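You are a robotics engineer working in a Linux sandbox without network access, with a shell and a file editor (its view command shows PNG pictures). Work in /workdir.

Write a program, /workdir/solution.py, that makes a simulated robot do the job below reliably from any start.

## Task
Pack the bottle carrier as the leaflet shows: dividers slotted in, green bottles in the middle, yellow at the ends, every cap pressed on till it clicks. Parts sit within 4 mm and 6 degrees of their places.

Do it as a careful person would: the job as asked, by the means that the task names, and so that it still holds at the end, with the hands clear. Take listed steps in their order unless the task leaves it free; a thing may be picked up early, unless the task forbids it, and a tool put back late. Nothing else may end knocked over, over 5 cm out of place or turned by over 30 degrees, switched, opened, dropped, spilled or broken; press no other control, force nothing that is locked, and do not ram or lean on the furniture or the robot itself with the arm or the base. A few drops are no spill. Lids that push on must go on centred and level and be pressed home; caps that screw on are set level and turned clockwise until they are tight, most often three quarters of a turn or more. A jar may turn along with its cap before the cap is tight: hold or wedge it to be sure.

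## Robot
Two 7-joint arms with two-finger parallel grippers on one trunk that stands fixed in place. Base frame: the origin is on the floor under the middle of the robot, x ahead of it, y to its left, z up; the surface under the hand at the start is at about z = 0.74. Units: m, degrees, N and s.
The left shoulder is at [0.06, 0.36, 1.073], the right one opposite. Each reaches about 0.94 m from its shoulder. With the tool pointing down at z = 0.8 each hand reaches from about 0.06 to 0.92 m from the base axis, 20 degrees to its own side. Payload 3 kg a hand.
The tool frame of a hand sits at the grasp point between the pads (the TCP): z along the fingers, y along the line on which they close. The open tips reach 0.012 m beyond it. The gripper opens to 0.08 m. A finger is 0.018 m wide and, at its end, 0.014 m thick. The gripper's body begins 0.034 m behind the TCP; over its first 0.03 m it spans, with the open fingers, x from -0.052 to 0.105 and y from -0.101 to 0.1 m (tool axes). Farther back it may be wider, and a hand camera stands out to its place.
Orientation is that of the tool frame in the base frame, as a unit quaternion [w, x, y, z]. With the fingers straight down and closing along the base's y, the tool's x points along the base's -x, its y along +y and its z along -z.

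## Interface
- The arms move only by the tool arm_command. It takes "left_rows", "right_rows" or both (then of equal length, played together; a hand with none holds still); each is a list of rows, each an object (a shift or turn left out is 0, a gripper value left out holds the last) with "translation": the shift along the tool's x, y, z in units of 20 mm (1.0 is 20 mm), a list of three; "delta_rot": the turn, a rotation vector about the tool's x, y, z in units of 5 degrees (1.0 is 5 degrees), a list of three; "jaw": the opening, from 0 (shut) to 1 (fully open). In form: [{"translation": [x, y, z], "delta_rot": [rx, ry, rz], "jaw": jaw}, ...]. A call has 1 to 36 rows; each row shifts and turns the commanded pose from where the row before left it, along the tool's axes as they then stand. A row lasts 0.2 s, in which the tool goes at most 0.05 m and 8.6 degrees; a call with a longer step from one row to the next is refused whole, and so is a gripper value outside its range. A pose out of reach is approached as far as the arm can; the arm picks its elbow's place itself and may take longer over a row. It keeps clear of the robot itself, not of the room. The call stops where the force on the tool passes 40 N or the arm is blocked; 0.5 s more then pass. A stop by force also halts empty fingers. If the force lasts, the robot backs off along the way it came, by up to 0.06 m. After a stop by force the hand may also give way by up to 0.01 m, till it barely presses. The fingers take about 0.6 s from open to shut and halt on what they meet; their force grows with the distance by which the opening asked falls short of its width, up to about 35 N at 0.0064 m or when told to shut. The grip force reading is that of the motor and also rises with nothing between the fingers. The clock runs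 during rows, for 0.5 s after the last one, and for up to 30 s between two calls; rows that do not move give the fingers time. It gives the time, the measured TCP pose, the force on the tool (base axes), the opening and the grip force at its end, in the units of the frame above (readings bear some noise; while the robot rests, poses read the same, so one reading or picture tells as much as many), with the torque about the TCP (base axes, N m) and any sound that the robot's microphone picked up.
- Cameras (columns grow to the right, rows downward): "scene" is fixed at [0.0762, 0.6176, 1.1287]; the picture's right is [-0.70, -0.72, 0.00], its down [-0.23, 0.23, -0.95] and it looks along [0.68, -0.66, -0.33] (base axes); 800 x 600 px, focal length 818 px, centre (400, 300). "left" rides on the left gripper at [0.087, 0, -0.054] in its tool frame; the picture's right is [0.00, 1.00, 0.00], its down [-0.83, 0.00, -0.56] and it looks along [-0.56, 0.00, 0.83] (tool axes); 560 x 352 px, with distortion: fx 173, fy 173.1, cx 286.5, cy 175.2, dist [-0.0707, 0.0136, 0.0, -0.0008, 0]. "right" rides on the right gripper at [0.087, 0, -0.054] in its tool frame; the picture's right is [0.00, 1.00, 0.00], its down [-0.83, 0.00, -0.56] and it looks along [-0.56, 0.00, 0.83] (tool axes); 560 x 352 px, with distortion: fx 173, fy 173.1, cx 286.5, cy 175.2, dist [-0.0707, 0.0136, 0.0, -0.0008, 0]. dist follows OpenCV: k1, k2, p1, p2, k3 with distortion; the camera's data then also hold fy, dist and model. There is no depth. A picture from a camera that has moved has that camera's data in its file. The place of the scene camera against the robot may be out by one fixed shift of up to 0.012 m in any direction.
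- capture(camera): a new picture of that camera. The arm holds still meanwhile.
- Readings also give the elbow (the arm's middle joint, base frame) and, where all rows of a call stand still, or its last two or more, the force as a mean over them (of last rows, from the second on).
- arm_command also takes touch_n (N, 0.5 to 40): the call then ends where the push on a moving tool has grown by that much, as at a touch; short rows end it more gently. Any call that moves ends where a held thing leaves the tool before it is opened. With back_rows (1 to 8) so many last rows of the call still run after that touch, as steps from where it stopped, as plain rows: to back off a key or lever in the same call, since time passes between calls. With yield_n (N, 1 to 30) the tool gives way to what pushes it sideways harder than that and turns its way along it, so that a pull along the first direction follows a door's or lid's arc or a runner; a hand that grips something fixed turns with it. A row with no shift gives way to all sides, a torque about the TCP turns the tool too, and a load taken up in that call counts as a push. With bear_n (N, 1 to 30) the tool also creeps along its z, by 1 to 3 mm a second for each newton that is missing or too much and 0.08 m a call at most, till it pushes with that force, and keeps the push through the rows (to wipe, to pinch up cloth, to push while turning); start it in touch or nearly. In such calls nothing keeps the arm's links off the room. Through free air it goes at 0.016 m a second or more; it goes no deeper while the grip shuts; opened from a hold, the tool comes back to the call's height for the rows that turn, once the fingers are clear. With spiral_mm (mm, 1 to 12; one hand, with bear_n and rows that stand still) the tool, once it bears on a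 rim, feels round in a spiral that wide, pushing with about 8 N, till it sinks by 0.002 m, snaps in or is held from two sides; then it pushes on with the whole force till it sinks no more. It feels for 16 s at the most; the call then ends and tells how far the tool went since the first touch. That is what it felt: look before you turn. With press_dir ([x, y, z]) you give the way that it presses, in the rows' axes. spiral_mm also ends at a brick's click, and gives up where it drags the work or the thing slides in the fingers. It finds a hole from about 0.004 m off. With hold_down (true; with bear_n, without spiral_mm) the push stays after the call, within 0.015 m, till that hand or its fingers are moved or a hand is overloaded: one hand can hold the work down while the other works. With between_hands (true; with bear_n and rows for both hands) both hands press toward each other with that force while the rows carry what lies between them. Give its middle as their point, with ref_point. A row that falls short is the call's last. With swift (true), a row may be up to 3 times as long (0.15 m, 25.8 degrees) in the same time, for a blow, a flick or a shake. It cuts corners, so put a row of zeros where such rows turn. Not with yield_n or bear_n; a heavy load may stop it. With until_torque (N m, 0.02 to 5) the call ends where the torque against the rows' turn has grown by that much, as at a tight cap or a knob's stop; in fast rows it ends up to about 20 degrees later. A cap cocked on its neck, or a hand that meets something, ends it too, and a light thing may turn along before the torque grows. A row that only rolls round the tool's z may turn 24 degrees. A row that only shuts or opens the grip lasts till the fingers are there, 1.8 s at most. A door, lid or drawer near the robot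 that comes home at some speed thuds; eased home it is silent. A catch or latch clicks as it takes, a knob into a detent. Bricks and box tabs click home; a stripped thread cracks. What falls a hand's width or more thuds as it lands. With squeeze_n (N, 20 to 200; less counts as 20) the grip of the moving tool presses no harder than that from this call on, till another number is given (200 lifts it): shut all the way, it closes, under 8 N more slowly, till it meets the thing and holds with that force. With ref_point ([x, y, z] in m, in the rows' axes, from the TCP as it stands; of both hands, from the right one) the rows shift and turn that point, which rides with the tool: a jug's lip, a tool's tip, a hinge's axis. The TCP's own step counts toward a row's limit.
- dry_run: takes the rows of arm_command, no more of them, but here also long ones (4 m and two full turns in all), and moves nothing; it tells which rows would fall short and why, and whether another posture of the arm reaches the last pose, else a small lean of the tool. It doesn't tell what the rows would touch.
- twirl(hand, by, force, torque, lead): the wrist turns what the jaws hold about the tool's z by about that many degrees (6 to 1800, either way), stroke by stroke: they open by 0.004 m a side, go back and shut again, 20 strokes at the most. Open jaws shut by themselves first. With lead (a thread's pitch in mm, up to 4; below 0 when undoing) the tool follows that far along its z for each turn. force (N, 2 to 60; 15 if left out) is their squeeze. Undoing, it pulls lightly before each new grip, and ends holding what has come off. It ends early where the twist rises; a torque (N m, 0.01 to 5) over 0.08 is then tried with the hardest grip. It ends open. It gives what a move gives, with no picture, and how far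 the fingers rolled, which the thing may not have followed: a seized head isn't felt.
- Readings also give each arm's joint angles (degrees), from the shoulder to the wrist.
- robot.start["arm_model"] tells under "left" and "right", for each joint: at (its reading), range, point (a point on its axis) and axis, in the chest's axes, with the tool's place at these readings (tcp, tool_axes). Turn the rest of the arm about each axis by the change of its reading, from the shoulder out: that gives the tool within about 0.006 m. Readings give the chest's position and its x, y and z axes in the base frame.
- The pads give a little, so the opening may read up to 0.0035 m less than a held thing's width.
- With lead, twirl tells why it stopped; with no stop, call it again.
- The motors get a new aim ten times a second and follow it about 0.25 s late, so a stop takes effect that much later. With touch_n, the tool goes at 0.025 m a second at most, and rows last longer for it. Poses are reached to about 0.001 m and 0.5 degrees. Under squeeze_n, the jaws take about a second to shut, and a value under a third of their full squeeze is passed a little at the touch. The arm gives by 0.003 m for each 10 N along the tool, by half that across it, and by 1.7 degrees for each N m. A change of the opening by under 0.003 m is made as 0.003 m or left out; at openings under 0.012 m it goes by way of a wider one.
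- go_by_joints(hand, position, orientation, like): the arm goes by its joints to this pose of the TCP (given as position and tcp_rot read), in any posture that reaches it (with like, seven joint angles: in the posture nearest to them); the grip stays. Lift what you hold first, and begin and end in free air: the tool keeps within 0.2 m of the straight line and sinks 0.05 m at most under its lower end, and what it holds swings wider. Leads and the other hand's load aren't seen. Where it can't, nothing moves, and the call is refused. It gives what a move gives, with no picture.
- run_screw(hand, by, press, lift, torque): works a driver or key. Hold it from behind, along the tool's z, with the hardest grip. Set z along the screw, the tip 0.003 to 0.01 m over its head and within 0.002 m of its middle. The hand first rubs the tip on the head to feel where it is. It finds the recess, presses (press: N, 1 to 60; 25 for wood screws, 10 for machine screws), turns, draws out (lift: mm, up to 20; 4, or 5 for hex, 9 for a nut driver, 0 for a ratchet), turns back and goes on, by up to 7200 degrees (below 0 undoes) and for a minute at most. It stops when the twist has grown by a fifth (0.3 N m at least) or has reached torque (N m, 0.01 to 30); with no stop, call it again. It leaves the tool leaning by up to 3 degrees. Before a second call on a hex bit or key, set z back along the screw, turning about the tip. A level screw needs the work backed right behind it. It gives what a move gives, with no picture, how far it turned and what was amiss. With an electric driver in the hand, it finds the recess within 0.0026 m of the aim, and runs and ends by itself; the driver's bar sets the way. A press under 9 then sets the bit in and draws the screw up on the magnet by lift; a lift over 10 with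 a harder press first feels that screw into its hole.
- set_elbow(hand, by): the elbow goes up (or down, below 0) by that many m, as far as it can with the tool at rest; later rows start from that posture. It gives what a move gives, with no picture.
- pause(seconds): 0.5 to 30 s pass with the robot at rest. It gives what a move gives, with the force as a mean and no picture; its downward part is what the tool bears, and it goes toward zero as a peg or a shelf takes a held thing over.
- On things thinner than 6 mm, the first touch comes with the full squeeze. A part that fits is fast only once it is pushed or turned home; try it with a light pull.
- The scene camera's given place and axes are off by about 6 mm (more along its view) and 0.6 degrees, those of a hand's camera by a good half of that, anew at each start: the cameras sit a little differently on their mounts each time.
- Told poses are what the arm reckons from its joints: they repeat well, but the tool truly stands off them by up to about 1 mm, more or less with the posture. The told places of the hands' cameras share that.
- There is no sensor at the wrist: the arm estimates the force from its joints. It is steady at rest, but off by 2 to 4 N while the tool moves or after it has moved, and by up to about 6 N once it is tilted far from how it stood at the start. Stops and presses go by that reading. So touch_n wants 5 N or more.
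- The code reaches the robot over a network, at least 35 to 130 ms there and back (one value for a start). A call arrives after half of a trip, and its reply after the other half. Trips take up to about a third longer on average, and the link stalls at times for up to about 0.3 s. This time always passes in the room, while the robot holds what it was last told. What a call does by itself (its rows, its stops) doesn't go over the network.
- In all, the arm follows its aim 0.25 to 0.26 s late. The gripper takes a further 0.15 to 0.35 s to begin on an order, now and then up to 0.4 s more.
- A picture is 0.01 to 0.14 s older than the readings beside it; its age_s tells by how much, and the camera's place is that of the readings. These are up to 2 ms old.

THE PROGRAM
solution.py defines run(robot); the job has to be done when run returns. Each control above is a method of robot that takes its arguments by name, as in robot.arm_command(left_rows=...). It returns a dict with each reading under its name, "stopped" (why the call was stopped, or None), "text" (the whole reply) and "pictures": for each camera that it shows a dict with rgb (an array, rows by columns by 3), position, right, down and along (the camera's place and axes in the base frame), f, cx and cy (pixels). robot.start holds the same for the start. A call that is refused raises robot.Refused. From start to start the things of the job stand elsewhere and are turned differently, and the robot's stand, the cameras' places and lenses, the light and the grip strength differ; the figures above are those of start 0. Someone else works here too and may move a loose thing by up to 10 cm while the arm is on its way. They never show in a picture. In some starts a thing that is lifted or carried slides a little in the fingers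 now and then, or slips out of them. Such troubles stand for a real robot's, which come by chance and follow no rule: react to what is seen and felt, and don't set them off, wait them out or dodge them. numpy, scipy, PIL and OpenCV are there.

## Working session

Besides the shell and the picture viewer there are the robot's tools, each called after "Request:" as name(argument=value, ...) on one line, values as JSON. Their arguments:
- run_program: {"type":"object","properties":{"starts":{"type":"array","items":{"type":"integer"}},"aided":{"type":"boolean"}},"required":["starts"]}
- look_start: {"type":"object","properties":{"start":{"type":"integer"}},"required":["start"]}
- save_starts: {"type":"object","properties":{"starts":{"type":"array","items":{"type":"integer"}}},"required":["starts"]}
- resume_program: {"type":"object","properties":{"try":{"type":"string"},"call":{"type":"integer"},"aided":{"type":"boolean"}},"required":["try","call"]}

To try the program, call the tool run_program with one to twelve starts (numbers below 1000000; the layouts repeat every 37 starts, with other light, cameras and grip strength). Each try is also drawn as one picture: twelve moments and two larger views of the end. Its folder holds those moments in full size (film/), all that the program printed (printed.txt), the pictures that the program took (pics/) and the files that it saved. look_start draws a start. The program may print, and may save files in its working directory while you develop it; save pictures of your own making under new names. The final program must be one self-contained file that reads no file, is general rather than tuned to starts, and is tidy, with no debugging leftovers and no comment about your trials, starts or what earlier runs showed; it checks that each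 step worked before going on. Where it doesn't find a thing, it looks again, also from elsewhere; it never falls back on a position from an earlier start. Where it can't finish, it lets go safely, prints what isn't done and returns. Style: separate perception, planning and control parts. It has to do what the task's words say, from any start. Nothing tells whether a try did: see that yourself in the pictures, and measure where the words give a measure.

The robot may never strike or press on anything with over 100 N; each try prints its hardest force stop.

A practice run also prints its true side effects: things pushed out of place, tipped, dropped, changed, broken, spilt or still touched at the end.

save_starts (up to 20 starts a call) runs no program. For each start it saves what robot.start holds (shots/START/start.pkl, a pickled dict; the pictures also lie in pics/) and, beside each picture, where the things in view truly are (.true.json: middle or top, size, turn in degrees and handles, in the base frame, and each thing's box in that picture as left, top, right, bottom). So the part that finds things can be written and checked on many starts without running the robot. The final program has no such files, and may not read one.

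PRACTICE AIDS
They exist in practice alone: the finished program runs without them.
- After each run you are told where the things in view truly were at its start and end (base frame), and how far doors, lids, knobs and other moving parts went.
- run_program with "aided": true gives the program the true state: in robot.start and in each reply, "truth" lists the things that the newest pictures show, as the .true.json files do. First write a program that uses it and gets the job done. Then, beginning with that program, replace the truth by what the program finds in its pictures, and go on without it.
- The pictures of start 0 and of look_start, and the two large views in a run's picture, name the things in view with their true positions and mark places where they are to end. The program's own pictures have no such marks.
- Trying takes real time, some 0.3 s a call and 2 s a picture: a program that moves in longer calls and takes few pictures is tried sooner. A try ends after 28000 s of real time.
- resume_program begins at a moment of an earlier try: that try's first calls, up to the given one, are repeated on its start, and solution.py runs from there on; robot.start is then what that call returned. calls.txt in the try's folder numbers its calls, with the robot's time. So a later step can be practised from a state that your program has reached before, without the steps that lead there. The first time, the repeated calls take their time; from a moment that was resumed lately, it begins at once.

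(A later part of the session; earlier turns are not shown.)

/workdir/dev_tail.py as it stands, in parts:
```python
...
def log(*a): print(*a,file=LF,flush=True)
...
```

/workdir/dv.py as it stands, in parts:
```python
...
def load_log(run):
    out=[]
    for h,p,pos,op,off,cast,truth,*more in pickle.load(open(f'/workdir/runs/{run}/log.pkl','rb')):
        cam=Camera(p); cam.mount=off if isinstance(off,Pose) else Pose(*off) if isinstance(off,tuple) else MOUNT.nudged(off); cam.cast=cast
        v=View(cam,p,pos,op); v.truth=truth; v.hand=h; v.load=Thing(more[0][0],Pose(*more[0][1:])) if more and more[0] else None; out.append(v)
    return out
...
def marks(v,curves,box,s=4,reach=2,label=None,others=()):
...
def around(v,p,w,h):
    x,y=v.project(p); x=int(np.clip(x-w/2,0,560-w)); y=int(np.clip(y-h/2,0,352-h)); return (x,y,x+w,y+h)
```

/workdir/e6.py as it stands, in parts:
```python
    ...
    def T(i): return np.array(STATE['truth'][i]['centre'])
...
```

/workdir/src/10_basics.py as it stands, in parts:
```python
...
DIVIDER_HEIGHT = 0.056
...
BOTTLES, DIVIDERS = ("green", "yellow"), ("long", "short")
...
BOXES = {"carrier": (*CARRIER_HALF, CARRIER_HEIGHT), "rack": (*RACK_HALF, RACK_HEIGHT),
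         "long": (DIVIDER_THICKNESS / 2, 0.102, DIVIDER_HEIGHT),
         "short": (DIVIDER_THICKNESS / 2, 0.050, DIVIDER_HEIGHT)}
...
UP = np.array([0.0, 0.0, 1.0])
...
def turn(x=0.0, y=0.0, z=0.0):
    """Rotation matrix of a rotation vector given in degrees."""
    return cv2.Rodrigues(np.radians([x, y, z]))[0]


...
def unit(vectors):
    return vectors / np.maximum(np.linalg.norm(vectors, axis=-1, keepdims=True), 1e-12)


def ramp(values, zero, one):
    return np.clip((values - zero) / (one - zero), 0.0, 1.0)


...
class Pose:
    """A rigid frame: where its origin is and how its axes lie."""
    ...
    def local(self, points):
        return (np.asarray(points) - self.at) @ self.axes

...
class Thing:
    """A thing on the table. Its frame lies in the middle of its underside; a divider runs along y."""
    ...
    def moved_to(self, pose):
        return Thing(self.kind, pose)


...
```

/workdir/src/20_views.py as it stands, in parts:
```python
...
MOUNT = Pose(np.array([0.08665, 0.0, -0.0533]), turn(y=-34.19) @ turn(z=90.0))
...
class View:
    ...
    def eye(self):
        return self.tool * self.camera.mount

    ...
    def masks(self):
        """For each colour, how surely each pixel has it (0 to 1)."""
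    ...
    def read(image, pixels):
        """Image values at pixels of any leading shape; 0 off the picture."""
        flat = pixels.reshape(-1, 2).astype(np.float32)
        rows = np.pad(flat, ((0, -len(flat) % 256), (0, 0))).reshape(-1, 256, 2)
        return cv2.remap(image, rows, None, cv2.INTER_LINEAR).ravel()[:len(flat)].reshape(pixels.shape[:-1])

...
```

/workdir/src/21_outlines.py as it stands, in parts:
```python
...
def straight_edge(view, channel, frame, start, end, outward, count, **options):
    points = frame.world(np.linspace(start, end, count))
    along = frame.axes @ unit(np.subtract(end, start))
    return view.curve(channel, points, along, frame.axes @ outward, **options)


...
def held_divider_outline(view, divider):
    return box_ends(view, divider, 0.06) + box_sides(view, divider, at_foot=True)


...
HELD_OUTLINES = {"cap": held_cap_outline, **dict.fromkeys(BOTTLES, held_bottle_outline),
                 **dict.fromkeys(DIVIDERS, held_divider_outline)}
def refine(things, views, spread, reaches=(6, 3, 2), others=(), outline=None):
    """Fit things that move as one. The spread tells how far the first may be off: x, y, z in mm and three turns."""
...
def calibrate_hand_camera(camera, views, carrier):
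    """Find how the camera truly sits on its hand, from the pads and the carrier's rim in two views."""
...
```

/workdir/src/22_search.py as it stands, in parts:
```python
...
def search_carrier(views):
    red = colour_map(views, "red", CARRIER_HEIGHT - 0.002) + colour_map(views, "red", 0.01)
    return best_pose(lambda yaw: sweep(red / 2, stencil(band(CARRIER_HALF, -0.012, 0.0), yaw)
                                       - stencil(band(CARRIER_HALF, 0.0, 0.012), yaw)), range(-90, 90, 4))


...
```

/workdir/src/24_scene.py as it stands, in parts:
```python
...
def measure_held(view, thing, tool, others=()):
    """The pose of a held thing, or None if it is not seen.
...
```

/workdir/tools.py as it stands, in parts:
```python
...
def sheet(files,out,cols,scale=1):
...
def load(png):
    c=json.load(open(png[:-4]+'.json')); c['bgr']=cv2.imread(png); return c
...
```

Request:
resume_program(try="020_start8", call=283, aided=true)

```text
start 8: the program ran to its end; ended at 770 s after 66 calls; force stops 0; side effects: bc cap2 is still touched; picture: runs/021_start8/film.png
truly, at the start (base frame, m): long divider middle [0.853, -0.049, 0.773], turned -77.0 degrees; short divider middle [0.753, -0.072, 0.773], turned -77.0 degrees; short divider middle [0.786, -0.065, 0.773], turned -77.0 degrees; short divider middle [0.819, -0.057, 0.773], turned -77.0 degrees; refill bottle middle [0.757, 0.106, 0.809], turned -63.0 degrees; refill bottle middle [0.783, 0.188, 0.809], turned -40.0 degrees; refill bottle middle [0.614, 0.316, 0.809], turned 22.0 degrees; refill bottle middle [0.751, 0.336, 0.809], turned 14.0 degrees; refill bottle middle [0.666, -0.176, 0.809], turned 75.0 degrees; refill bottle middle [0.765, -0.203, 0.809], turned 4.0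 degrees; refill bottle middle [0.647, -0.315, 0.809], turned -160.0 degrees; refill bottle middle [0.812, -0.312, 0.809], turned -125.0 degrees; bottle cap middle [0.539, 0.004, 0.751], turned -170.0 degrees; bottle cap middle [0.526, 0.129, 0.751], turned 23.0 degrees; bottle cap middle [0.561, 0.239, 0.751], turned -118.0 degrees; bottle cap middle [0.382, 0.321, 0.751], turned -167.0 degrees
truly, at the end (base frame, m): long divider middle [0.661, 0.02, 0.772], turned -89.0 degrees; short divider middle [0.662, -0.033, 0.772], turned -179.0 degrees; short divider middle [0.66, 0.072, 0.772], turned 1.0 degrees; short divider middle [0.661, 0.02, 0.772], turned -179.0 degrees; refill bottle middle [0.634, 0.046, 0.813], turned -46.0 degrees; refill bottle middle [0.634, 0.098, 0.813], turned -25.0 degrees; refill bottle middle [0.687, 0.099, 0.813], turned -11.0 degrees; refill bottle middle [0.686, 0.045, 0.813], turned -14.0 degrees; refill bottle middle [0.635, -0.058, 0.813], turned 106.0 degrees; refill bottle middle [0.635, -0.007, 0.813], turned 5.0 degrees; refill bottle middle [0.687, -0.006, 0.813], turned -159.0 degrees; refill bottle middle [0.686, -0.057, 0.813], turned -124.0 degrees; bottle cap middle [0.539, 0.004, 0.751], turned -170.0 degrees; bottle cap middle [0.526, 0.129, 0.751], turned 23.0 degrees; bottle cap middle [0.691, 0.107, 0.914], turned -104.0 degrees; bottle cap middle [0.382, 0.321, 0.751], turned -167.0 degrees
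(2, 0) dt 17.1 [-5.3  1.7 -0.7] [3.4, -2.0, 10.9] ['the left tool went since the first touch: [-0.0055, 0.002, 0.0009]'] cap-bottle [-1. -3. 81.] 1 bottle [683. 100. 814.] long [660.  19. 772.]
   after: cap-tcp [ 1.  -0.8 -5.1] 0 [685.  98. 813.]
(0, 2.5) dt 17.2 [ 1.   6.1 -1.2] [-0.2, -3.2, 6.9] ['the left tool went since the first touch: [0.0002, 0.0059, 0.0006]'] cap-bottle [ 1.  6. 81.] 0 bottle [685. 100. 814.] long [660.  20. 772.]
   after: cap-tcp [ 0.6 -0.9 -5.3] 0 [685.  98. 813.]
(-3, 0) dt 15.8 [  4.6  -1.  -16.9] [0.9, 0.3, 0.7] ['the left tool went since the first touch: [0.0037, -0.001, -0.0153]', 'stopped in row 2 (left hand): it sank and bears again, or is held from two sides; the commanded pose is now the measured one'] cap-bottle [ 1. -1. 65.] 0 bottle [686.  97. 814.] long [660.  20. 772.]
   after: cap-tcp [ 0.2 -0.7 -4.8] 0 [686.  97. 813.]
(0, -3.5) dt 17.2 [-3.7 -3.6 -0.8] [2.6, -1.4, 8.7] ['the left tool went since the first touch: [-0.0046, -0.0036, 0.0009]'] cap-bottle [ 0. -9. 81.] 0 bottle [683.  98. 814.] long [660.  19. 772.]
   after: cap-tcp [ 0.2 -1.2 -4.9] 0 [686.  97. 813.]
(3, 3) dt 17.1 [-0.9  5.8  0. ] [-1.0, -7.1, 7.7] ['the left tool went since the first touch: [-0.0014, 0.0063, 0.0016]'] cap-bottle [ 4.  4. 81.] 0 bottle [685. 101. 815.] long [661.  19. 772.]
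   after: cap-tcp [ 0.9 -0.5 -4.9] 1 [685.  98. 813.]
(-1.5, 1.5) dt 18.4 [ -5.2   0.5 -16.9] [5.0, -0.1, 6.4] ['the left tool went since the first touch: [-0.0059, 0.001, 0.0008]'] cap-bottle [-3.  1. 65.] 1 bottle [682.  98. 814.] long [660.  20. 772.]
   after: cap-tcp [ 0.  -1.  -4.6] 0 [688. 100. 813.]
(5, 0) dt 17.2 [-1.3  4.7 -1. ] [0.3, -3.2, 8.3] ['the left tool went since the first touch: [-0.0019, 0.0048, 0.0009]'] cap-bottle [ 8.  4. 81.] 0 bottle [684. 100. 814.] long [661.  20. 772.]
   after: cap-tcp [ 0.1 -0.8 -5.7] 1 [687.  99. 813.]
```

```bash
cd /workdir && grep -n "red in shade" src/*.py && cat > t23.py <<'EOF'
from dv import *
import sys
MOUNT_SPREAD=(3,3,3,0.6,0.6,0.6)
for run in sys.argv[1:]:
    V=load_log(run)
    for hand,vs,cal in (('left',V[6:10],V[2:4]),('right',V[10:14],V[4:6])):
        cam=vs[0].camera
        for v in vs+cal: v.camera=cam
        cam.mount=MOUNT
        c=Thing('carrier',search_carrier(cal)[0])
        pose,fit=calibrate_hand_camera(cam,cal+vs,c); a=fit
        cam.mount=MOUNT
        c.pose,f2=calibrate_hand_camera(cam,cal,c)
        pose,fit=calibrate_hand_camera(cam,cal+vs,c)
        print(run[4:],hand[0],'direct',a.values[:6],f'{a.support:.2f}','two-stage diff',fit.values[:6]-a.values[:6],f'{f2.support:.2f} {fit.support:.2f}',pose.xy*1e3)
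EOF
python3 t23.py 019_start{0,3,5,7} 020_start{1,2,4,6,8,9,10,11,12,13,14,15}
```

```text
src/20_views.py:63:        if name == "red in shade":
src/21_outlines.py:36:                   straight_edge(view, "red in shade", pose, foot - reach, foot + reach, outward, 12 - 5 * axis,
start0 l direct [ 2.03  0.93 -3.71  0.01  0.3   0.3 ] 0.99 two-stage diff [ 0. -0.  0. -0. -0.  0.] 0.98 0.99 [691.73  -1.07]
start0 r direct [-1.16 -0.82 -2.76  0.03  0.   -0.06] 0.99 two-stage diff [-0. -0. -0.  0.  0.  0.] 1.00 0.99 [691.33   0.09]
start3 l direct [-2.13 -2.15  1.89  0.26 -0.   -0.35] 0.99 two-stage diff [ 0. -0. -0.  0. -0.  0.] 1.00 0.99 [641.73  -0.39]
start3 r direct [ 0.03  2.58 -5.54  0.2   0.34  0.16] 0.99 two-stage diff [ 0. -0. -0.  0. -0.  0.] 1.00 0.99 [642.21   0.08]
start5 l direct [-1.29 -0.54  7.93 -0.12 -0.07  0.28] 1.00 two-stage diff [ 0.  0. -0.  0. -0.  0.] 1.00 1.00 [641.3   -1.01]
start5 r direct [ 2.81  0.71 -2.3   0.19  0.32  0.45] 1.00 two-stage diff [-0.  0.  0.  0.  0.  0.] 1.00 1.00 [641.69   0.39]
start7 l direct [ 0.42 -0.64 -2.92  0.53 -0.39  0.04] 1.00 two-stage diff [ 0.  0. -0.  0.  0.  0.] 0.99 1.00 [640.93  -1.13]
start7 r direct [0.66 0.52 2.08 0.11 0.04 0.2 ] 0.99 two-stage diff [ 0. -0.  0. -0. -0.  0.] 0.99 0.99 [642.3   -0.05]
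start1 l direct [ 2.88 -1.58 -4.22  0.34  0.08 -0.33] 0.99 two-stage diff [ 0. -0. -0.  0. -0.  0.] 1.00 0.99 [641.82  -0.13]
start1 r direct [-6.15  0.1   0.91  0.25  0.14 -0.19] 1.00 two-stage diff [ 0. -0. -0. -0. -0. -0.] 1.00 1.00 [642.18  -0.31]
start2 l direct [-0.09  1.97  1.25  0.25  0.1  -0.05] 0.98 two-stage diff [ 0.  0. -0. -0. -0.  0.] 1.00 0.98 [642.75 -49.38]
start2 r direct [-2.54 -0.47  3.8  -0.55 -0.24  0.07] 0.97 two-stage diff [ 0.  0. -0.  0. -0. -0.] 1.00 0.97 [641.49 -48.66]
start4 l direct [ 1.36 -1.7   1.15  0.21 -0.21  0.53] 1.00 two-stage diff [ 0.  0. -0.  0. -0.  0.] 1.00 1.00 [642.09  -0.26]
start4 r direct [-0.55  3.17 -4.22 -0.03  0.01 -0.12] 0.99 two-stage diff [-0.  0. -0.  0.  0. -0.] 1.00 0.99 [641.7    0.15]
start6 l direct [-3.48  0.78  3.17  0.07 -0.11  0.01] 0.99 two-stage diff [-0. -0.  0. -0.  0.  0.] 0.99 0.99 [642.28  -0.16]
start6 r direct [ 1.6   1.5   5.39 -0.08  0.26 -0.24] 0.99 two-stage diff [-0.  0.  0.  0. -0.  0.] 0.98 0.99 [641.98   0.76]
start8 l direct [-0.36  0.77  1.72  0.16 -0.04  0.72] 0.99 two-stage diff [-0. -0.  0. -0.  0.  0.] 1.00 0.99 [642.19   0.22]
start8 r direct [ 5.01 -3.44  6.77  0.33  0.07  0.52] 0.99 two-stage diff [ 0.   -0.01  0.   -0.   -0.    0.  ] 1.00 0.99 [642.2    0.67]
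start9 l direct [ 2.36  3.21 -1.84 -0.06  0.01  0.13] 0.98 two-stage diff [ 0. -0. -0. -0.  0.  0.] 1.00 0.98 [641.8   -0.04]
start9 r direct [-0.95 -2.06 -2.03  0.16  0.62 -0.29] 0.96 two-stage diff [ 0.    0.01  0.    0.   -0.    0.  ] 0.99 0.96 [641.31   0.2 ]
start10 l direct [-0.73 -1.05 -1.91  0.    0.03 -0.19] 1.00 two-stage diff [-0.  0. -0.  0.  0. -0.] 0.99 1.00 [641.85   0.49]
start10 r direct [ 1.27  1.1   2.67 -0.24  0.12  0.43] 1.00 two-stage diff [-0. -0. -0.  0. -0. -0.] 1.00 1.00 [643.03   0.34]
start11 l direct [-0.72  1.27 -0.05  0.32  0.21 -0.27] 0.99 two-stage diff [-0. -0. -0.  0.  0.  0.] 1.00 0.99 [641.87 100.08]
start11 r direct [-1.89 -1.18 -3.31  0.21 -0.06 -0.14] 0.99 two-stage diff [ 0. -0. -0. -0. -0.  0.] 1.00 0.99 [642.16 100.5 ]
start12 l direct [-2.09  0.52  3.32  0.31  0.14 -0.07] 0.99 two-stage diff [-0.    0.01  0.    0.    0.    0.  ] 1.00 0.99 [641.46   0.  ]
start12 r direct [-3.02  0.12  3.02  0.25 -0.39  0.09] 0.99 two-stage diff [ 0. -0.  0. -0. -0. -0.] 0.99 0.99 [641.38   0.62]
start13 l direct [ 1.7   2.94 -6.75 -0.01  0.15 -0.23] 1.00 two-stage diff [ 0.  0. -0.  0.  0.  0.] 1.00 1.00 [643.27 -49.85]
start13 r direct [-1.42  0.37  4.21  0.05 -0.38  0.1 ] 0.98 two-stage diff [-0.  0. -0.  0.  0.  0.] 0.99 0.98 [641.5  -49.06]
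start14 l direct [-5.07  1.24 -0.73 -0.02 -0.15 -0.26] 0.98 two-stage diff [-0.  0.  0.  0.  0.  0.] 0.98 0.98 [642.05 -50.02]
start14 r direct [ 1.71 -0.91  1.2   0.28 -0.25  0.36] 0.99 two-stage diff [ 0. -0.  0. -0. -0.  0.] 1.00 0.99 [641.7  -50.11]
start15 l direct [ 3.64  0.36  2.09  0.09 -0.15  0.13] 0.99 two-stage diff [-0.  0.  0. -0.  0.  0.] 1.00 0.99 [ 642.67 -100.52]
start15 r direct [-1.46 -1.76  1.57 -0.08  0.2  -0.06] 1.00 two-stage diff [ 0.  0.  0.  0. -0.  0.] 1.00 1.00 [ 641.19 -100.15]
```

```bash
cd /workdir && cat > a2.py <<'EOF'
import re,sys,glob
for f in sorted(sum((glob.glob(a+'/log.txt') for a in sys.argv[2:]),[])):
    cur=None; out=[]
    for l in open(f):
        if l.startswith('insert') and any('seat:'+k in l for k in sys.argv[1].split(',')): cur=[]; out.append(cur)
        elif not l.startswith(' '): cur=None
        elif cur is not None and 'push' in l: cur.append(re.search(r'left (\S+)',l)[1])
    print(f[5:-8],' | '.join(' '.join(c) for c in out))
EOF
python3 a2.py long,short 'runs/019*' 'runs/020*'; python3 a2.py green,yellow 'runs/019*' 'runs/020*'
```

```text
019_start0 -0.2 | 0.6 | -0.1 | 0.6
019_start3 -0.6 | 0.6 | -0.2 | -0.1
019_start5 -0.6 | 0.4 | 0.1 | 1.7
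019_start7 -1.4 | 0.7 | 0.7 | -0.2
020_start1 56.6 -0.9 | 1.3 | 1.3 | 16.7 0.1
020_start10 0.1 | 1.3 | 58.9 0.9 | -0.7
020_start11 58.3 -0.0 | 0.9 | 23.5 -3.3 | 0.7
020_start12 0.3 | 0.1 | 32.2 -0.9 | 0.5
020_start13 -0.2 | 0.6 | 0.5 | 0.8
020_start14 -2.0 | -0.4 | -0.9 | -0.4
020_start15 -0.1 | 0.7 | -1.0 | 1.3
020_start2 
020_start4 -0.7 | 0.5 | 0.3 | 29.5 24.2 31.9 33.0 0.6
020_start6 -0.6 | 1.2 | 0.0 | 0.2
020_start8 0.4 | 0.1 | -0.4 | 0.2
020_start9 0.1 | 1.3 | 1.2 | 2.0
019_start0 0.2 | -0.4 | -0.1 | 0.1 | 0.2 | -0.1 | 0.0 | 0.1
019_start3 -0.1 | 0.0 | 0.1 | -0.2 | -0.3 | -0.0 | -0.0 | 0.0
019_start5 -0.1 | 0.1 | 0.1 | -0.2 | 0.2 | -0.1 | 0.3 | -0.1
019_start7 3.0 | -0.2 | 0.2 | -0.2 | 0.0 | 3.2 3.2 | 0.0 | 0.2
020_start1 -0.2 | 0.2 | -0.1 | -0.1 | -2.9 | 58.9 2.9 | 0.3 | 0.1
020_start10 53.4 -1.2 | -0.3 | 0.8 | 0.0 | -0.2 | -0.2 | 0.2 | -0.2
020_start11 0.4 | -0.2 | -0.1 | -1.1 | 5.7 5.8 | -0.2 | -0.0 | 0.9
020_start12 0.2 | 0.2 | 0.0 | 0.1 | 0.1 | -0.1 | -0.0 | 0.0
020_start13 -0.1 | 0.1 | 0.2 | -0.1 | -0.0 | 55.9 58.4 3.0 | 0.0 |  |  |  |  | 
020_start14 0.1 | 0.0 | -0.3 | -0.0 | 0.0 | -0.2 | 0.0 | 0.3
020_start15 0.0 | 0.4 | -0.0 | 0.1 | -0.0 | 0.0 | 56.0 56.3 56.4 56.3 0.4 | 2.4
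020_start2 
020_start4 0.0 | -0.2 | -0.1 | 0.1 | -0.1 | -0.1 | -0.1 | -0.2
020_start6 0.1 | -0.2 | -0.0 | 4.7 4.7 | 0.0 | -0.1 | 0.1 | -0.2
020_start8 1.6 | 0.0 | -0.1 | 0.3 | 55.9 56.0 55.9 55.9 0.1 | -0.1 | -0.1 | 0.0
020_start9 -0.1 | -0.1 | -0.5 |  |  |  | 
```

```bash
cd /workdir && grep -h -B8 -A14 "push 7.0 left [23][0-9]\." runs/0{19,20}*/log.txt | cut -c1-210 | head -90
```

```text
insert [call 101] left seat:short[ 0. 52.]
  look 30 call 104 left [605.1 152.8 901.9] yaw -0 held[2] true-believed [-0.9  0.3 -0.4] tilt 0 (0.3)
    carrier_in sup 1.00 n 62 weak 1.00 v [ 0.9 -0.4 -0. ] [624.2 100.3] 0.1
  look 31 call 106 right [571.2 -19.9 965.2] yaw 73
    carrier_in sup 0.96 n 55 weak 0.83 v [0.6 0.9 0.1] [624.8 101.2] 0.2
    measure_held short sup 0.88 n 30 weak 0.79 v [ 0.1 -1.6 -2.2 -2.9] change(tool) [-1.6  0.1  2.2] turn [-2.9 -0.   0. ] true-est [ 0.1 -0.7  2.6] dyaw -0.1
    measure_from_aside change(tool) [-1.6  0.1  2.2] turn [-2.9 -0.   0. ] true-est [0.7 0.3 2.6] dyaw -0.0
    call 112 t=217.3 left {'touch_n': 7.0} at [607.2 151.8 820.9] F [-1.1  0.1 -0.7] w 0.0029 ["stopped in row 12 (left hand): touch 
    push 7.0 left 23.5 side [ 0.1 -0.4]
  look 32 call 116 left [607.7 152.1 905.3] yaw 0 held[2] true-believed [-0.2  0.7 -2.1] tilt 3 (0.4)
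    carrier_in sup 0.98 n 62 weak 0.92 v [-1.4 -0.6 -0.5] [622.8  99.7] -0.5
  look 33 call 118 right [573.6 -20.6 964.9] yaw 73
    carrier_in sup 1.00 n 45 weak 1.00 v [0.2 0.8 0.2] [622.9 100.5] -0.2
    measure_held short sup 0.76 n 26 weak 0.50 v [ 0.1  0.3 -1.6  0.9] change(tool) [0.3 0.1 1.6] turn [0.9 0.  0. ] true-est [ 0.3 -0.3  3.6] dyaw -0.4
    measure_from_aside change(tool) [0.3 0.1 1.6] turn [0.9 0.  0. ] true-est [0.2 0.6 3.6] dyaw -0.1
    call 121 t=232.3 left {'touch_n': 7.0} at [606.4 151.6 795.4] F [-0.6 -0.5  0.3] w 0.0029 ["stopped in row 18 (left hand): touch 
    push 7.0 left -3.3 side [ 0.7 -0.1]
slide [call 123] slide(0.2,[0. 0. 0.],[]) rack[768.8  93.7]
take [call 123] opt(0.1,1,yaw -89,lean 0) short[717.7  93.2]
  look 34 call 126 left [717.3  93.5 923.9] yaw 1
      moved [2] short divider [625. 153. 882.]->[623. 152. 772.] tilt 0 yaw 0.0
  look 35 call 128 left [718.  111.5 925.3] yaw -89
    locate short True sup 1.00 n 12 weak 1.00 v [ 0.2 -0. ] true-est [-0.1  0.1  0. ] dyaw -0.7
--
insert [call 104] left seat:short[ 0. 52.]
  look 30 call 107 left [560.3  72.6 901.5] yaw 179 held[2] true-believed [-0.1  0.4  0.1] tilt 1 (0.3)
    carrier_in sup 1.00 n 50 weak 1.00 v [-0.5 -0.2  0.3] [578.  20.] -0.3
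  look 31 call 109 right [524.7 -99.1 964.2] yaw 73
    carrier_in sup 1.00 n 45 weak 1.00 v [-1.6 -0.3  0.3] [576.3  19.7] 0.0
    measure_held short sup 0.38 n 13 weak 0.10 v [ 0.  -8.4 -5.7 -2.7] change(tool) [-0.5  0.1  3.2] turn [-4.2 -0.   0. ] true-est [0.2 0.9 3.2] dyaw -0.5
    measure_from_aside change(tool) [-0.5  0.1  3.2] turn [-4.2 -0.   0. ] true-est [-1.7  0.6  3.2] dyaw -0.2
    call 112 t=234.7 left {'touch_n': 7.0} at [556.3  72.5 828.5] F [-1.5 -0.9  1.8] w 0.0025 ["stopped in row 10 (left hand): touch 
    push 7.0 left 32.2 side [0.1 0.4]
  look 32 call 116 left [555.7  71.8 904.1] yaw 180 held[2] true-believed [-1.5 -0.3 -3.3] tilt 4 (0.1)
    carrier_in sup 1.00 n 51 weak 1.00 v [-0.4  0.6 -0. ] [577.5  20.6] -0.3
  look 33 call 118 right [ 525.1 -100.6  965.2] yaw 73
    carrier_in sup 1.00 n 45 weak 1.00 v [-1.2 -0.   0.3] [576.3  20.5] 0.0
    measure_held short sup 0.29 n 10 weak 0.10 v [ 0.  -5.7 -6.9  3.3] change(tool) [ 2.2 -0.  -2.1] turn [5.4 0.  0. ] true-est [0.4 0.3 1. ] dyaw 0.0
    measure_from_aside change(tool) [ 2.2 -0.  -2.1] turn [5.4 0.  0. ] true-est [-1.1  0.3  1. ] dyaw 0.3
    call 121 t=250.8 left {'touch_n': 7.0} at [559.3  72.4 795.1] F [-2.5 -0.8  4.3] w 0.0025 ["stopped in row 18 (left hand): touch 
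    push 7.0 left -0.9 side [ 0.7 -0.2]
slide [call 123] slide(0.6,[50.  -1.3  0. ],[]) rack[733.1  32.7]
  look 34 call 126 left [684.2  32.9 925. ] yaw -3
      moved [2] short divider [576.  72. 883.]->[578.  73. 772.] tilt 0 yaw 180.0
  look 35 call 128 left [683.4  14.1 924.7] yaw -93
    locate short True sup 1.00 n 12 weak 1.00 v [-0.1  0.1] true-est [-0.2  0.   0. ] dyaw -0.0
    grip short w 0.003 at [683.5  13.6 795.1] F 31.7
--
insert [call 121] right seat:short[  0. -52.]
  look 34 call 124 right [544.4 -51.2 901.3] yaw -179 held[1] true-believed [ 0.4 -0.1 -0.5] tilt 0 (0.3)
    carrier_in sup 1.00 n 50 weak 1.00 v [-0.1 -0.7 -0.2] [562.    0.3] 0.4
  look 35 call 126 left [510.8 121.2 964.2] yaw -73
    carrier_in sup 1.00 n 45 weak 1.00 v [0.7 0.1 0.4] [562.7   0.4] 0.9
    measure_held short sup 0.76 n 26 weak 0.64 v [ 0.2 -1.7 -1.2 -3.6] change(tool) [-1.7  0.2  1.2] turn [-3.6  0.  -0. ] true-est [-0.8 -0.9  1.8] dyaw -0.1
    measure_from_aside change(tool) [-1.7  0.2  1.2] turn [-3.6  0.  -0. ] true-est [ 0.3 -0.8  1.8] dyaw 0.3
    call 129 t=272.2 right {'touch_n': 7.0} at [543.4 -51.1 823.5] F [-1.  -1.7  1.4] w 0.003 ["stopped in row 11 (right hand): touch 
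    push 7.0 left 29.5 side [0.6 0.5]
  look 36 call 133 right [542.5 -51.4 901.6] yaw -180 held[1] true-believed [ 0.   0.4 -1.4] tilt 3 (0.1)
    carrier_in sup 1.00 n 51 weak 1.00 v [1.3 0.  0.4] [563.3   0.3] 0.8
  look 37 call 135 left [510.8 121.6 964.5] yaw -73
    carrier_in sup 1.00 n 45 weak 1.00 v [ 0.4 -0.1  0.4] [563.7   0.2] 1.2
    measure_held short sup 0.76 n 26 weak 0.57 v [ 0.1  0.6 -0.6  0.4] change(tool) [0.6 0.1 0.6] turn [ 0.4 -0.   0. ] true-est [-1.2 -0.1  2. ] dyaw -0.7
    measure_from_aside change(tool) [0.6 0.1 0.6] turn [ 0.4 -0.   0. ] true-est [-0.5 -0.3  2. ] dyaw -0.3
    call 138 t=285.4 right {'touch_n': 7.0} at [544.6 -51.7 818.9] F [-0.6 -0.8 -0.5] w 0.003 ["stopped in row 12 (right hand): touch 
    push 7.0 left 24.2 side [ 0.4 -0.2]
  look 38 call 142 right [543.5 -51.2 902.2] yaw -179 held[1] true-believed [ 0.6 -0.3 -2.3] tilt 4 (0.4)
    carrier_in sup 1.00 n 50 weak 1.00 v [ 0.8 -0.6  0.4] [564.1  -0.3] 1.2
  look 39 call 144 left [510.8 121.6 964.5] yaw -73
    carrier_in sup 1.00 n 45 weak 1.00 v [0.4 0.3 0.2] [564.5   0. ] 1.4
    measure_held short sup 0.76 n 26 weak 0.57 v [ 0.1 -0.5 -0.1 -1.1] change(tool) [-0.5  0.1  0.1] turn [-1.1  0.  -0. ] true-est [-1.1  0.1  1.4] dyaw -0.1
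    measure_from_aside change(tool) [-0.5  0.1  0.1] turn [-1.1  0.  -0. ] true-est [-0.5  0.4  1.4] dyaw 0.1
    call 147 t=298.5 right {'touch_n': 7.0} at [544.8 -50.7 826.3] F [-0.1 -1.1  0.7] w 0.003 ["stopped in row 9 (right hand): touch 
    push 7.0 left 31.9 side [-0.  -0.1]
  look 40 call 151 right [545.  -50.4 901.6] yaw -179 held[1] true-believed [-0.2 -0.6 -1.8] tilt 4 (0.0)
    carrier_in sup 1.00 n 51 weak 1.00 v [ 0.9  1.3 -0.1] [565.   1.] 1.1
  look 41 call 153 left [512.4 122.5 964.5] yaw -73
    carrier_in sup 1.00 n 45 weak 1.00 v [0.4 0.2 0.3] [565.4   1.2] 1.5
    measure_held short sup 0.71 n 24 weak 0.50 v [0.1 0.5 0.4 0.2] change(tool) [ 0.5  0.1 -0.3] turn [ 0.2 -0.  -0. ] true-est [-1.3  0.4  1.4] dyaw -0.4
    measure_from_aside change(tool) [ 0.5  0.1 -0.3] turn [ 0.2  0.  -0. ] true-est [-0.7  0.6  1.4] dyaw -0.0
    call 156 t=311.2 right {'touch_n': 7.0} at [545.6 -52.2 827.1] F [ 0.6 -1.   1.3] w 0.003 ["stopped in row 9 (right hand): touch 
    push 7.0 left 33.0 side [0.1 0.1]
  look 42 call 160 right [545.1 -52.3 901.3] yaw -179 held[1] true-believed [-0.5 -0.5 -1.9] tilt 4 (0.2)
    carrier_in sup 1.00 n 51 weak 1.00 v [ 0.5 -1.   0.3] [565.5  -0. ] 1.5
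  look 43 call 162 left [511.7 120.3 964.5] yaw -73
    carrier_in sup 1.00 n 45 weak 1.00 v [ 0.7 -0.1  0.4] [566.3  -0.1] 1.9
    measure_held short sup 0.59 n 20 weak 0.14 v [  0.1 -21.4   0.2 -13.2] change(tool) [ 2.   0.2 -2.4] turn [ 4.6 -0.  -0. ] true-est [-1.3  0.8 -0.6] dyaw -0.5
    measure_from_aside change(tool) [ 2.   0.2 -2.4] turn [ 4.6 -0.  -0. ] true-est [-0.2  0.7 -0.6] dyaw -0.2
    call 165 t=326.5 right {'touch_n': 7.0} at [546.1 -51.8 793.8] F [ 0.9 -2.1  1.7] w 0.003 ["stopped in row 18 (right hand): touch 
    push 7.0 left 0.6 side [-0.2 -0.1]
slide [call 167] slide(0.3,[58.4 -0.1  0. ],[]) carrier[565.5  -0. ]
```

```bash
cd /workdir && cat > t24.py <<'EOF'
from dv import *
ims=[]
for run,i in (('020_start11',31),('020_start12',31),('020_start4',35),('020_start8',25),('020_start8',21),('020_start4',43)):
    V=load_log(run); v=V[i]; a=V[i-1]; h=a.load.moved_to(a.tool*a.load.pose)
    ims.append(marks(v,held_divider_outline(v,h),around(v,h.middle-0.01*UP,200,150),s=3,reach=4,label=f'{run} {i}'))
sheet(ims,'tmp/a.png',2)
EOF
python3 t24.py
```

```text
(no output)
```

View /workdir/tmp/a.png

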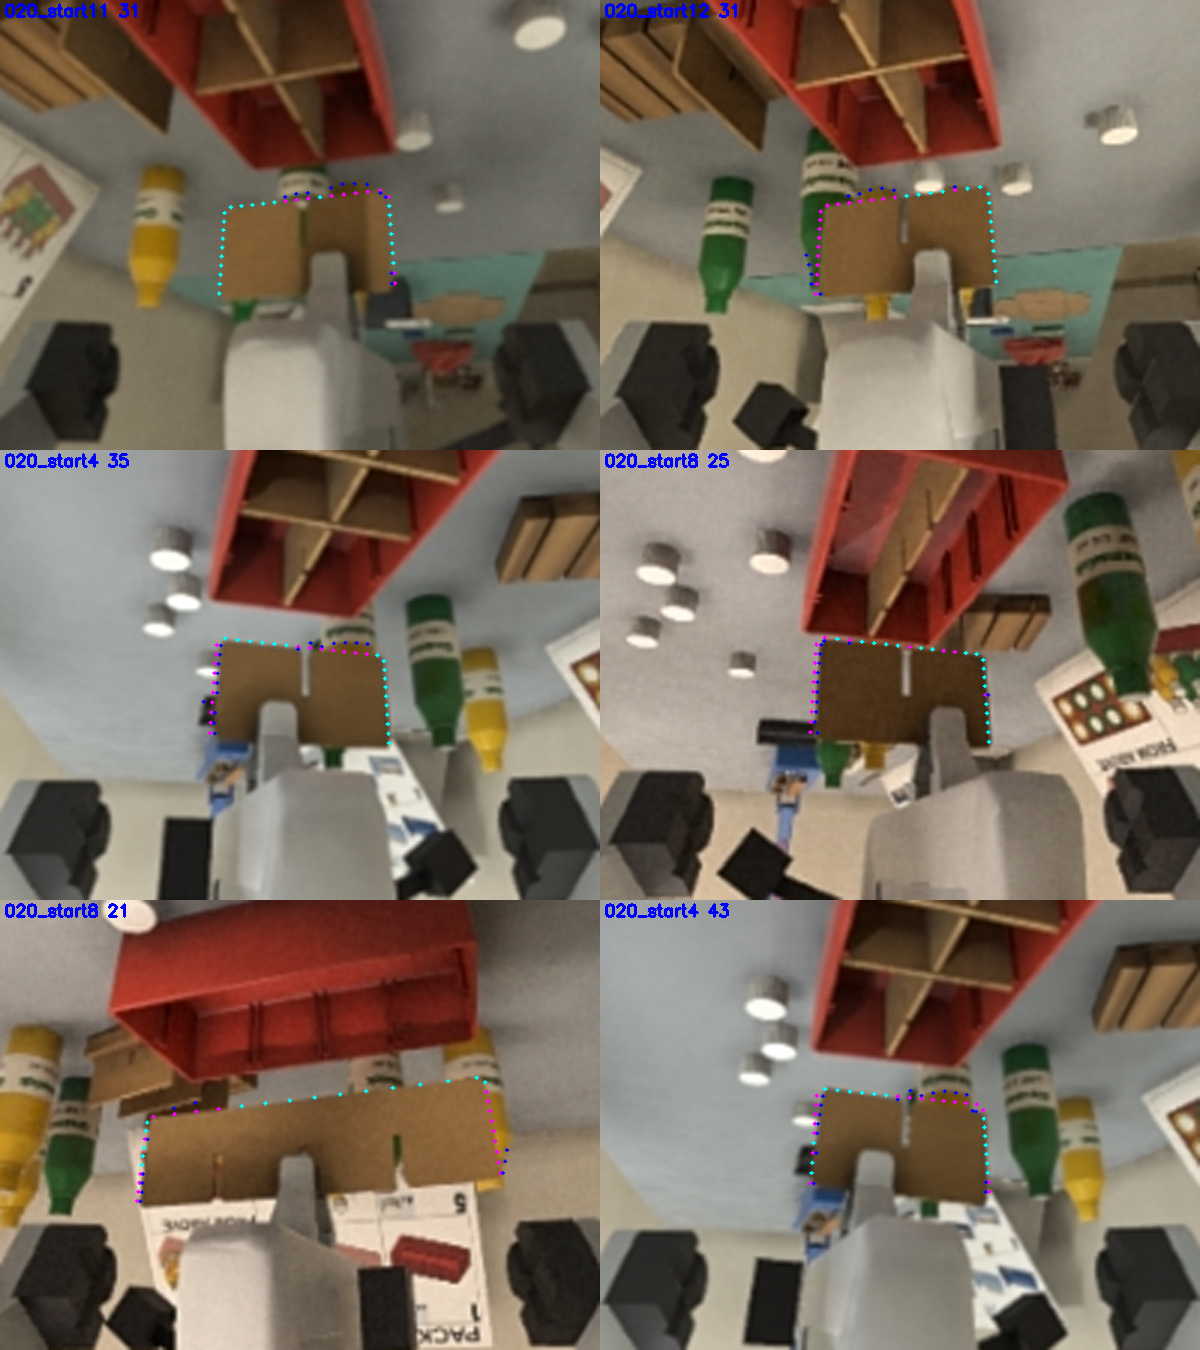

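```bash
cd /workdir && cat > t25.py <<'EOF'
from dv import *
import sys
cases=[]
for run in ['019_start0','019_start3','019_start5','019_start7']+[f'020_start{k}' for k in (1,4,6,8,9,10,11,12,13,14,15)]:
    V=load_log(run)
    for i,v in enumerate(V[1:],1):
        a=V[i-1]
        if not(a.load and a.load.kind in DIVIDERS and not v.load and v.hand!=a.hand and v.truth): continue
        h=a.load.moved_to(a.tool*a.load.pose); T=v.truth
        x=min(T[:4],key=lambda x:np.linalg.norm(x['centre']-h.middle))
        if np.linalg.norm(x['centre']-h.middle)>0.03: continue
        loose=[Thing('green',Pose(np.array(x['centre'])-UP*0.0695)) for x in T[4:12]]
        cases.append((run,i,v,a,h,x,loose))
print(len(cases))
def far(view,curves):
    return [c._replace(points=c.points+0.3*unit(c.points-view.eye.at)) for c in curves]
def top(view,d):
    return [straight_edge(view,'brown',d.pose,(0,s*0.046,DIVIDER_HEIGHT),(0,s*(BOXES[d.kind][1]-0.003),DIVIDER_HEIGHT),UP,4) for s in (-1,1)]
def rech(curves,ch): return [c._replace(channel=ch) for c in curves]
base=held_divider_outline
VAR={'A':base,'mask':lambda v,d:rech(base(v,d),'bm'),'hue':lambda v,d:rech(base(v,d),'hue'),'far':lambda v,d:far(v,base(v,d))}
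for c in cases:
    v=c[2]; v._channels['bm']=v.masks['brown']
    col=cv2.GaussianBlur(v.colour,(0,0),0.6); t=np.maximum(col.max(axis=2),0.2); warm,gold=(col[...,0]-col[...,1])/t,(col[...,1]-col[...,2])/t
    v._channels['hue']=np.float32(np.minimum(ramp(gold,0.03,0.25),ramp(warm,-0.1,0.2)))
for name,o in VAR.items():
    HELD_OUTLINES.update(dict.fromkeys(DIVIDERS,o))
    R=[]
    for run,i,v,a,h,x,loose in cases:
        p=measure_held(v,h,a.tool,loose)
        if p is None: print(name,run,i,'None'); continue
        g=h.moved_to(p); e=(x['centre']-g.middle)@g.pose.axes*1e3
        R.append((*e,g.pose.tilt-x['tilt']))
        if abs(R[-1][3])>1.5: print('   ',name,run,i,h.kind,np.array(R[-1]),x['tilt'])
    R=np.array(R); print(name,len(R),'mean',R.mean(0),'std',R.std(0))
EOF
time python3 t25.py
```

```text
69
    A 019_start5 43 short [ 0.62  0.03 -1.58  1.53] 0
A 020_start1 24 None
    A 020_start1 40 short [ 0.14 -0.95  1.3   2.1 ] 0
    A 020_start4 35 short [ 0.82 -1.02  1.58  3.17] 0
    A 020_start4 39 short [-0.46 -1.28  1.12 -2.89] 3
    A 020_start4 41 short [-0.69 -1.39  0.33 -1.86] 4
    A 020_start4 43 short [-0.59 -1.58  2.2  -3.44] 4
    A 020_start8 35 short [0.27 1.6  0.89 1.78] 0
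    A 020_start9 51 short [-0.31  3.17 -2.82  2.1 ] 0
    A 020_start11 31 short [ 0.17 -0.48  1.73  2.77] 0
A 020_start12 23 None
    A 020_start12 31 short [-0.63  0.    3.28  2.63] 1
    A 020_start14 24 long [ 0.11 -0.02  1.03  2.42] 1
A 67 mean [ 0.06  0.04 -0.04  0.42] std [0.52 1.65 1.43 1.06]
    mask 020_start1 30 short [ 0.53 -2.38 -0.8   1.8 ] 0
    mask 020_start1 40 short [ 0.08 -1.48 -2.09  1.74] 0
    mask 020_start6 35 short [-0.59  0.1  -0.32  1.63] 0
    mask 020_start13 27 short [-0.84  0.4  -0.84  2.59] 0
    mask 020_start13 31 short [-0.82 -0.75 -0.79  2.33] 0
    mask 020_start13 37 short [-0.52 -1.74  0.9   3.17] 0
    mask 020_start15 25 short [ 0.59 -0.62 -1.16  2.45] 0
    mask 020_start15 35 short [ 0.41  1.52 -2.72  2.16] 0
mask 69 mean [ 0.04  0.26 -0.41  0.59] std [0.5  1.22 0.91 0.83]
    hue 020_start1 24 long [ 0.3  20.59 20.69 17.43] 0
    hue 020_start6 29 short [-0.98  0.52  0.66  1.96] 0
    hue 020_start10 37 short [-0.05  0.14  0.09  1.58] 0
    hue 020_start11 37 short [ 0.56  0.57 -1.38  1.92] 0
    hue 020_start13 31 short [-0.87 -1.27  0.63  2.86] 0
    hue 020_start14 24 long [0.03 0.03 0.8  1.93] 1
    hue 020_start15 35 short [ 0.32  2.18 -2.35  1.71] 0
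hue 69 mean [0.04 0.3  0.14 0.81] std [0.5  3.04 2.68 2.13]
    far 019_start5 43 short [ 0.62  0.04 -1.6   1.51] 0
    far 019_start7 30 short [ 0.77  0.74 -1.28  1.57] 0
far 020_start1 24 None
    far 020_start1 26 long [0.14 0.62 0.95 9.24] 1
    far 020_start1 40 short [ 0.09  0.18 -2.35  3.96] 0
    far 020_start8 21 long [0.18 1.78 0.29 1.56] 0
    far 020_start9 51 short [-0.27  3.42 -2.92  1.53] 0
    far 020_start12 39 short [-0.82 -0.53 -1.12  1.61] 0
far 68 mean [ 0.03  0.46 -0.56  0.55] std [0.5  2.39 0.94 1.26]
real	1m3.292s
user	1m0.446s
sys	0m1.407s
```

```bash
cd /workdir && cat > t26.py <<'EOF'
from dv import *
import sys
kind=sys.argv[1]
rng=np.random.default_rng(1)
cases=[]
for run in ['019_start0','019_start3','019_start5','019_start7']+[f'020_start{k}' for k in (1,4,6,8,9,10,11,12,13,14,15)]:
    V=load_log(run)
    for i,v in enumerate(V[1:],1):
        a=V[i-1] if kind=='div' else v
        if not a.load or not v.truth: continue
        if kind=='div' and not(a.load.kind in DIVIDERS and not v.load and v.hand!=a.hand): continue
        if kind=='cap' and (a.load.kind!='cap' or a.tool.at[2]>0.95): continue
        if kind=='bottle' and a.load.kind not in BOTTLES: continue
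        h=a.load.moved_to(a.tool*a.load.pose); T=v.truth
        x=min(T,key=lambda x:np.linalg.norm(x['centre']-h.middle))
        if np.linalg.norm(x['centre']-h.middle)>0.03 or x['tilt']>1: continue
        true=h.moved_to(Pose(np.array(x['centre'])-UP*h.height/2,turn(z=h.pose.yaw)))
        loose=[Thing('green',Pose(np.array(x['centre'])-UP*0.0695)) for x in T[4:12]] if kind=='div' else []
        cases.append((run,i,v,a.tool,true,loose))
print(len(cases))
def slipped(true,tool,slide,sink,angle):
    along,about=(np.array([0,1,0]),np.array([1,0,0])) if true.kind in DIVIDERS else (np.array([1,0,0]),np.array([0,1,0]))
    grip=true.pose.local(tool.at); axes=turn(*(angle*about))
    return true.moved_to(true.pose*Pose(grip-axes@grip+1e-3*(slide*along-sink*UP),axes))
def test(fn,name,verbose=False):
    for label,gen in (('none',lambda:(rng.normal(0,0.8),0,0)),('small',lambda:(rng.normal(0,2),-abs(rng.normal(0,2)),rng.choice([-1,1])*rng.uniform(3,6))),('big',lambda:(rng.uniform(-1,1)*(20 if kind=='div' else 5),-rng.uniform(0,7),rng.uniform(-12,12)))):
        R=[]; none=0; t0=time.time()
        for run,i,v,tool,true,loose in cases:
            p=fn(v,slipped(true,tool,*gen()),tool,loose)
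            if p is None: none+=1; continue
            g=true.moved_to(p); e=true.pose.local(g.pose.at)*1e3; R.append((*e,g.pose.tilt))
            if verbose and (R[-1][3]>2.5 or np.linalg.norm(e)>4): print('    ',label,run,i,np.array(R[-1]))
        R=np.array(R); print(name,label,'none',none,'rms',np.sqrt((R**2).mean(0)),'tilt>2.5:',(R[:,3]>2.5).sum(),'pos>3:',(np.linalg.norm(R[:,:3],axis=1)>3).sum(),f'{(time.time()-t0)/len(cases):.2f}s',flush=True)
exec(open('t26b.py').read())
EOF
cat > t26b.py <<'EOF'
def new(view, thing, tool, others=(), bonus=1.2):
    grip = thing.pose.local(tool.at)
    across = thing.kind in DIVIDERS
    along, about = np.eye(3)[[1, 0] if across else [0, 1]]
    def attempt(slide, sink, angle, play, reaches):
        axes = turn(*(angle * about))
        start = thing.pose * Pose(grip - axes @ grip + 1e-3 * (slide * along - sink * UP), axes)
        spread = np.r_[play[0]*along+0.5*about+play[1]*UP, play[2]*about]
        return refine([thing.moved_to(start)], [view], spread, reaches, others, HELD_OUTLINES[thing.kind])
    pose, fit = attempt(0,0,0,(2,0.7,0.3),(4,3))
    if fit.support > 0.9: return pose
    starts=[(0,0,0)] if fit.support>0.6 else product((0,-12,12,-24,24) if across else (0,-6,6),(0,7),(0,-10,10))
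    other, better = max((attempt(*s,(8,8,10),(7,4,3)) for s in starts), key=lambda r:r[1].count)
    if better.count > bonus*fit.count: pose, fit = other, better
    return pose if fit.support>0.5 else None
if len(sys.argv)>2: test(measure_held,'old')
test(new,'new')
if kind=='div':
    base=held_divider_outline
    for c in cases: c[2]._channels['bm']=c[2].masks['brown']
    HELD_OUTLINES.update(dict.fromkeys(DIVIDERS,lambda v,d:[k for c in base(v,d) for k in (c,c._replace(channel='bm'))]))
    test(new,'both')
EOF
(python3 t26.py div old > tmp/div.txt 2>&1 & python3 t26.py cap old > tmp/cap.txt 2>&1; wait); cat tmp/div.txt tmp/cap.txt
```

```text
63
old none none 2 rms [0.15 1.73 1.21 1.14] tilt>2.5: 4 pos>3: 7 0.31s
old small none 2 rms [0.14 1.69 1.23 1.22] tilt>2.5: 4 pos>3: 7 0.33s
old big none 2 rms [0.14 3.58 1.23 1.13] tilt>2.5: 3 pos>3: 10 0.39s
new none none 6 rms [0.2  1.7  0.7  0.54] tilt>2.5: 1 pos>3: 3 0.26s
new small none 3 rms [0.14 2.95 1.22 1.98] tilt>2.5: 17 pos>3: 8 0.50s
new big none 5 rms [0.14 2.06 1.23 1.18] tilt>2.5: 3 pos>3: 6 0.68s
both none none 0 rms [0.34 1.13 0.58 0.08] tilt>2.5: 0 pos>3: 2 0.06s
both small none 1 rms [0.29 1.32 1.11 1.83] tilt>2.5: 10 pos>3: 5 0.55s
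both big none 0 rms [0.28 1.14 0.94 0.78] tilt>2.5: 1 pos>3: 3 0.80s
61
old none none 0 rms [0.77 0.45 0.71 0.65] tilt>2.5: 0 pos>3: 1 0.04s
old small none 0 rms [0.76 0.45 0.74 0.93] tilt>2.5: 4 pos>3: 1 0.07s
old big none 0 rms [0.92 0.44 1.04 1.17] tilt>2.5: 6 pos>3: 3 0.20s
new none none 0 rms [0.61 0.45 0.54 0.12] tilt>2.5: 0 pos>3: 1 0.03s
new small none 0 rms [1.08 0.44 0.97 2.23] tilt>2.5: 16 pos>3: 4 0.19s
new big none 0 rms [0.87 0.44 0.9  1.19] tilt>2.5: 3 pos>3: 2 0.30s
```

```bash
cd /workdir && cat > a3.py <<'EOF'
import re,sys,glob,numpy as np
n={}
for f in sorted(sum((glob.glob(a+'/log.txt') for a in sys.argv[1:]),[])):
    first=None
    for l in open(f):
        if l.startswith('take'): first=l.split()[-3 if l.split()[-3][0].isalpha() else -2].split('[')[0]; first=re.search(r'\) (\w+)\[',l)[1]
        m=re.search(r'held\[\d+\] true-believed \[(.*?)\] tilt (\d+)',l)
        if m and first:
            e=np.array(m[1].split(),float); n[first]=n.get(first,0)+1
            if np.linalg.norm(e)>2.6 or int(m[2])>1: print(f[5:-8],first,l.split()[1],e,m[2])
            first=None
print(n)
EOF
python3 a3.py 'runs/01[4-9]*' 'runs/020*'; grep -h "slipped" runs/0*/log.txt | sort | uniq -c
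```

```text
016_start2 short 24 [ 3.1 -1.5 -1.4] 1
016_start5 yellow 75 [-0.2  1.   5. ] 0
016_start7 short 39 [ 2.6 -0.4 -0. ] 0
020_start11 green 54 [-0.2  0.   3.1] 0
{'long': 22, 'short': 64, 'green': 71, 'yellow': 62, 'cap': 49}
      1 !! call 159 look 40 in take: the green bottle slipped out of the left hand
      1 !! call 175 look 42 in take: the green bottle slipped out of the right hand
      1 !! call 185 look 45 in take: the green bottle slipped out of the right hand
      1 !! call 215 look 50 in take: the yellow bottle slipped out of the right hand
      1 !! call 228 look 62 in take: the green bottle slipped out of the right hand
      1 !! call 350 look 81 in take: the cap slipped out of the left hand
      1 !! call 54 look 19 in take: the long divider slipped out of the right hand
```

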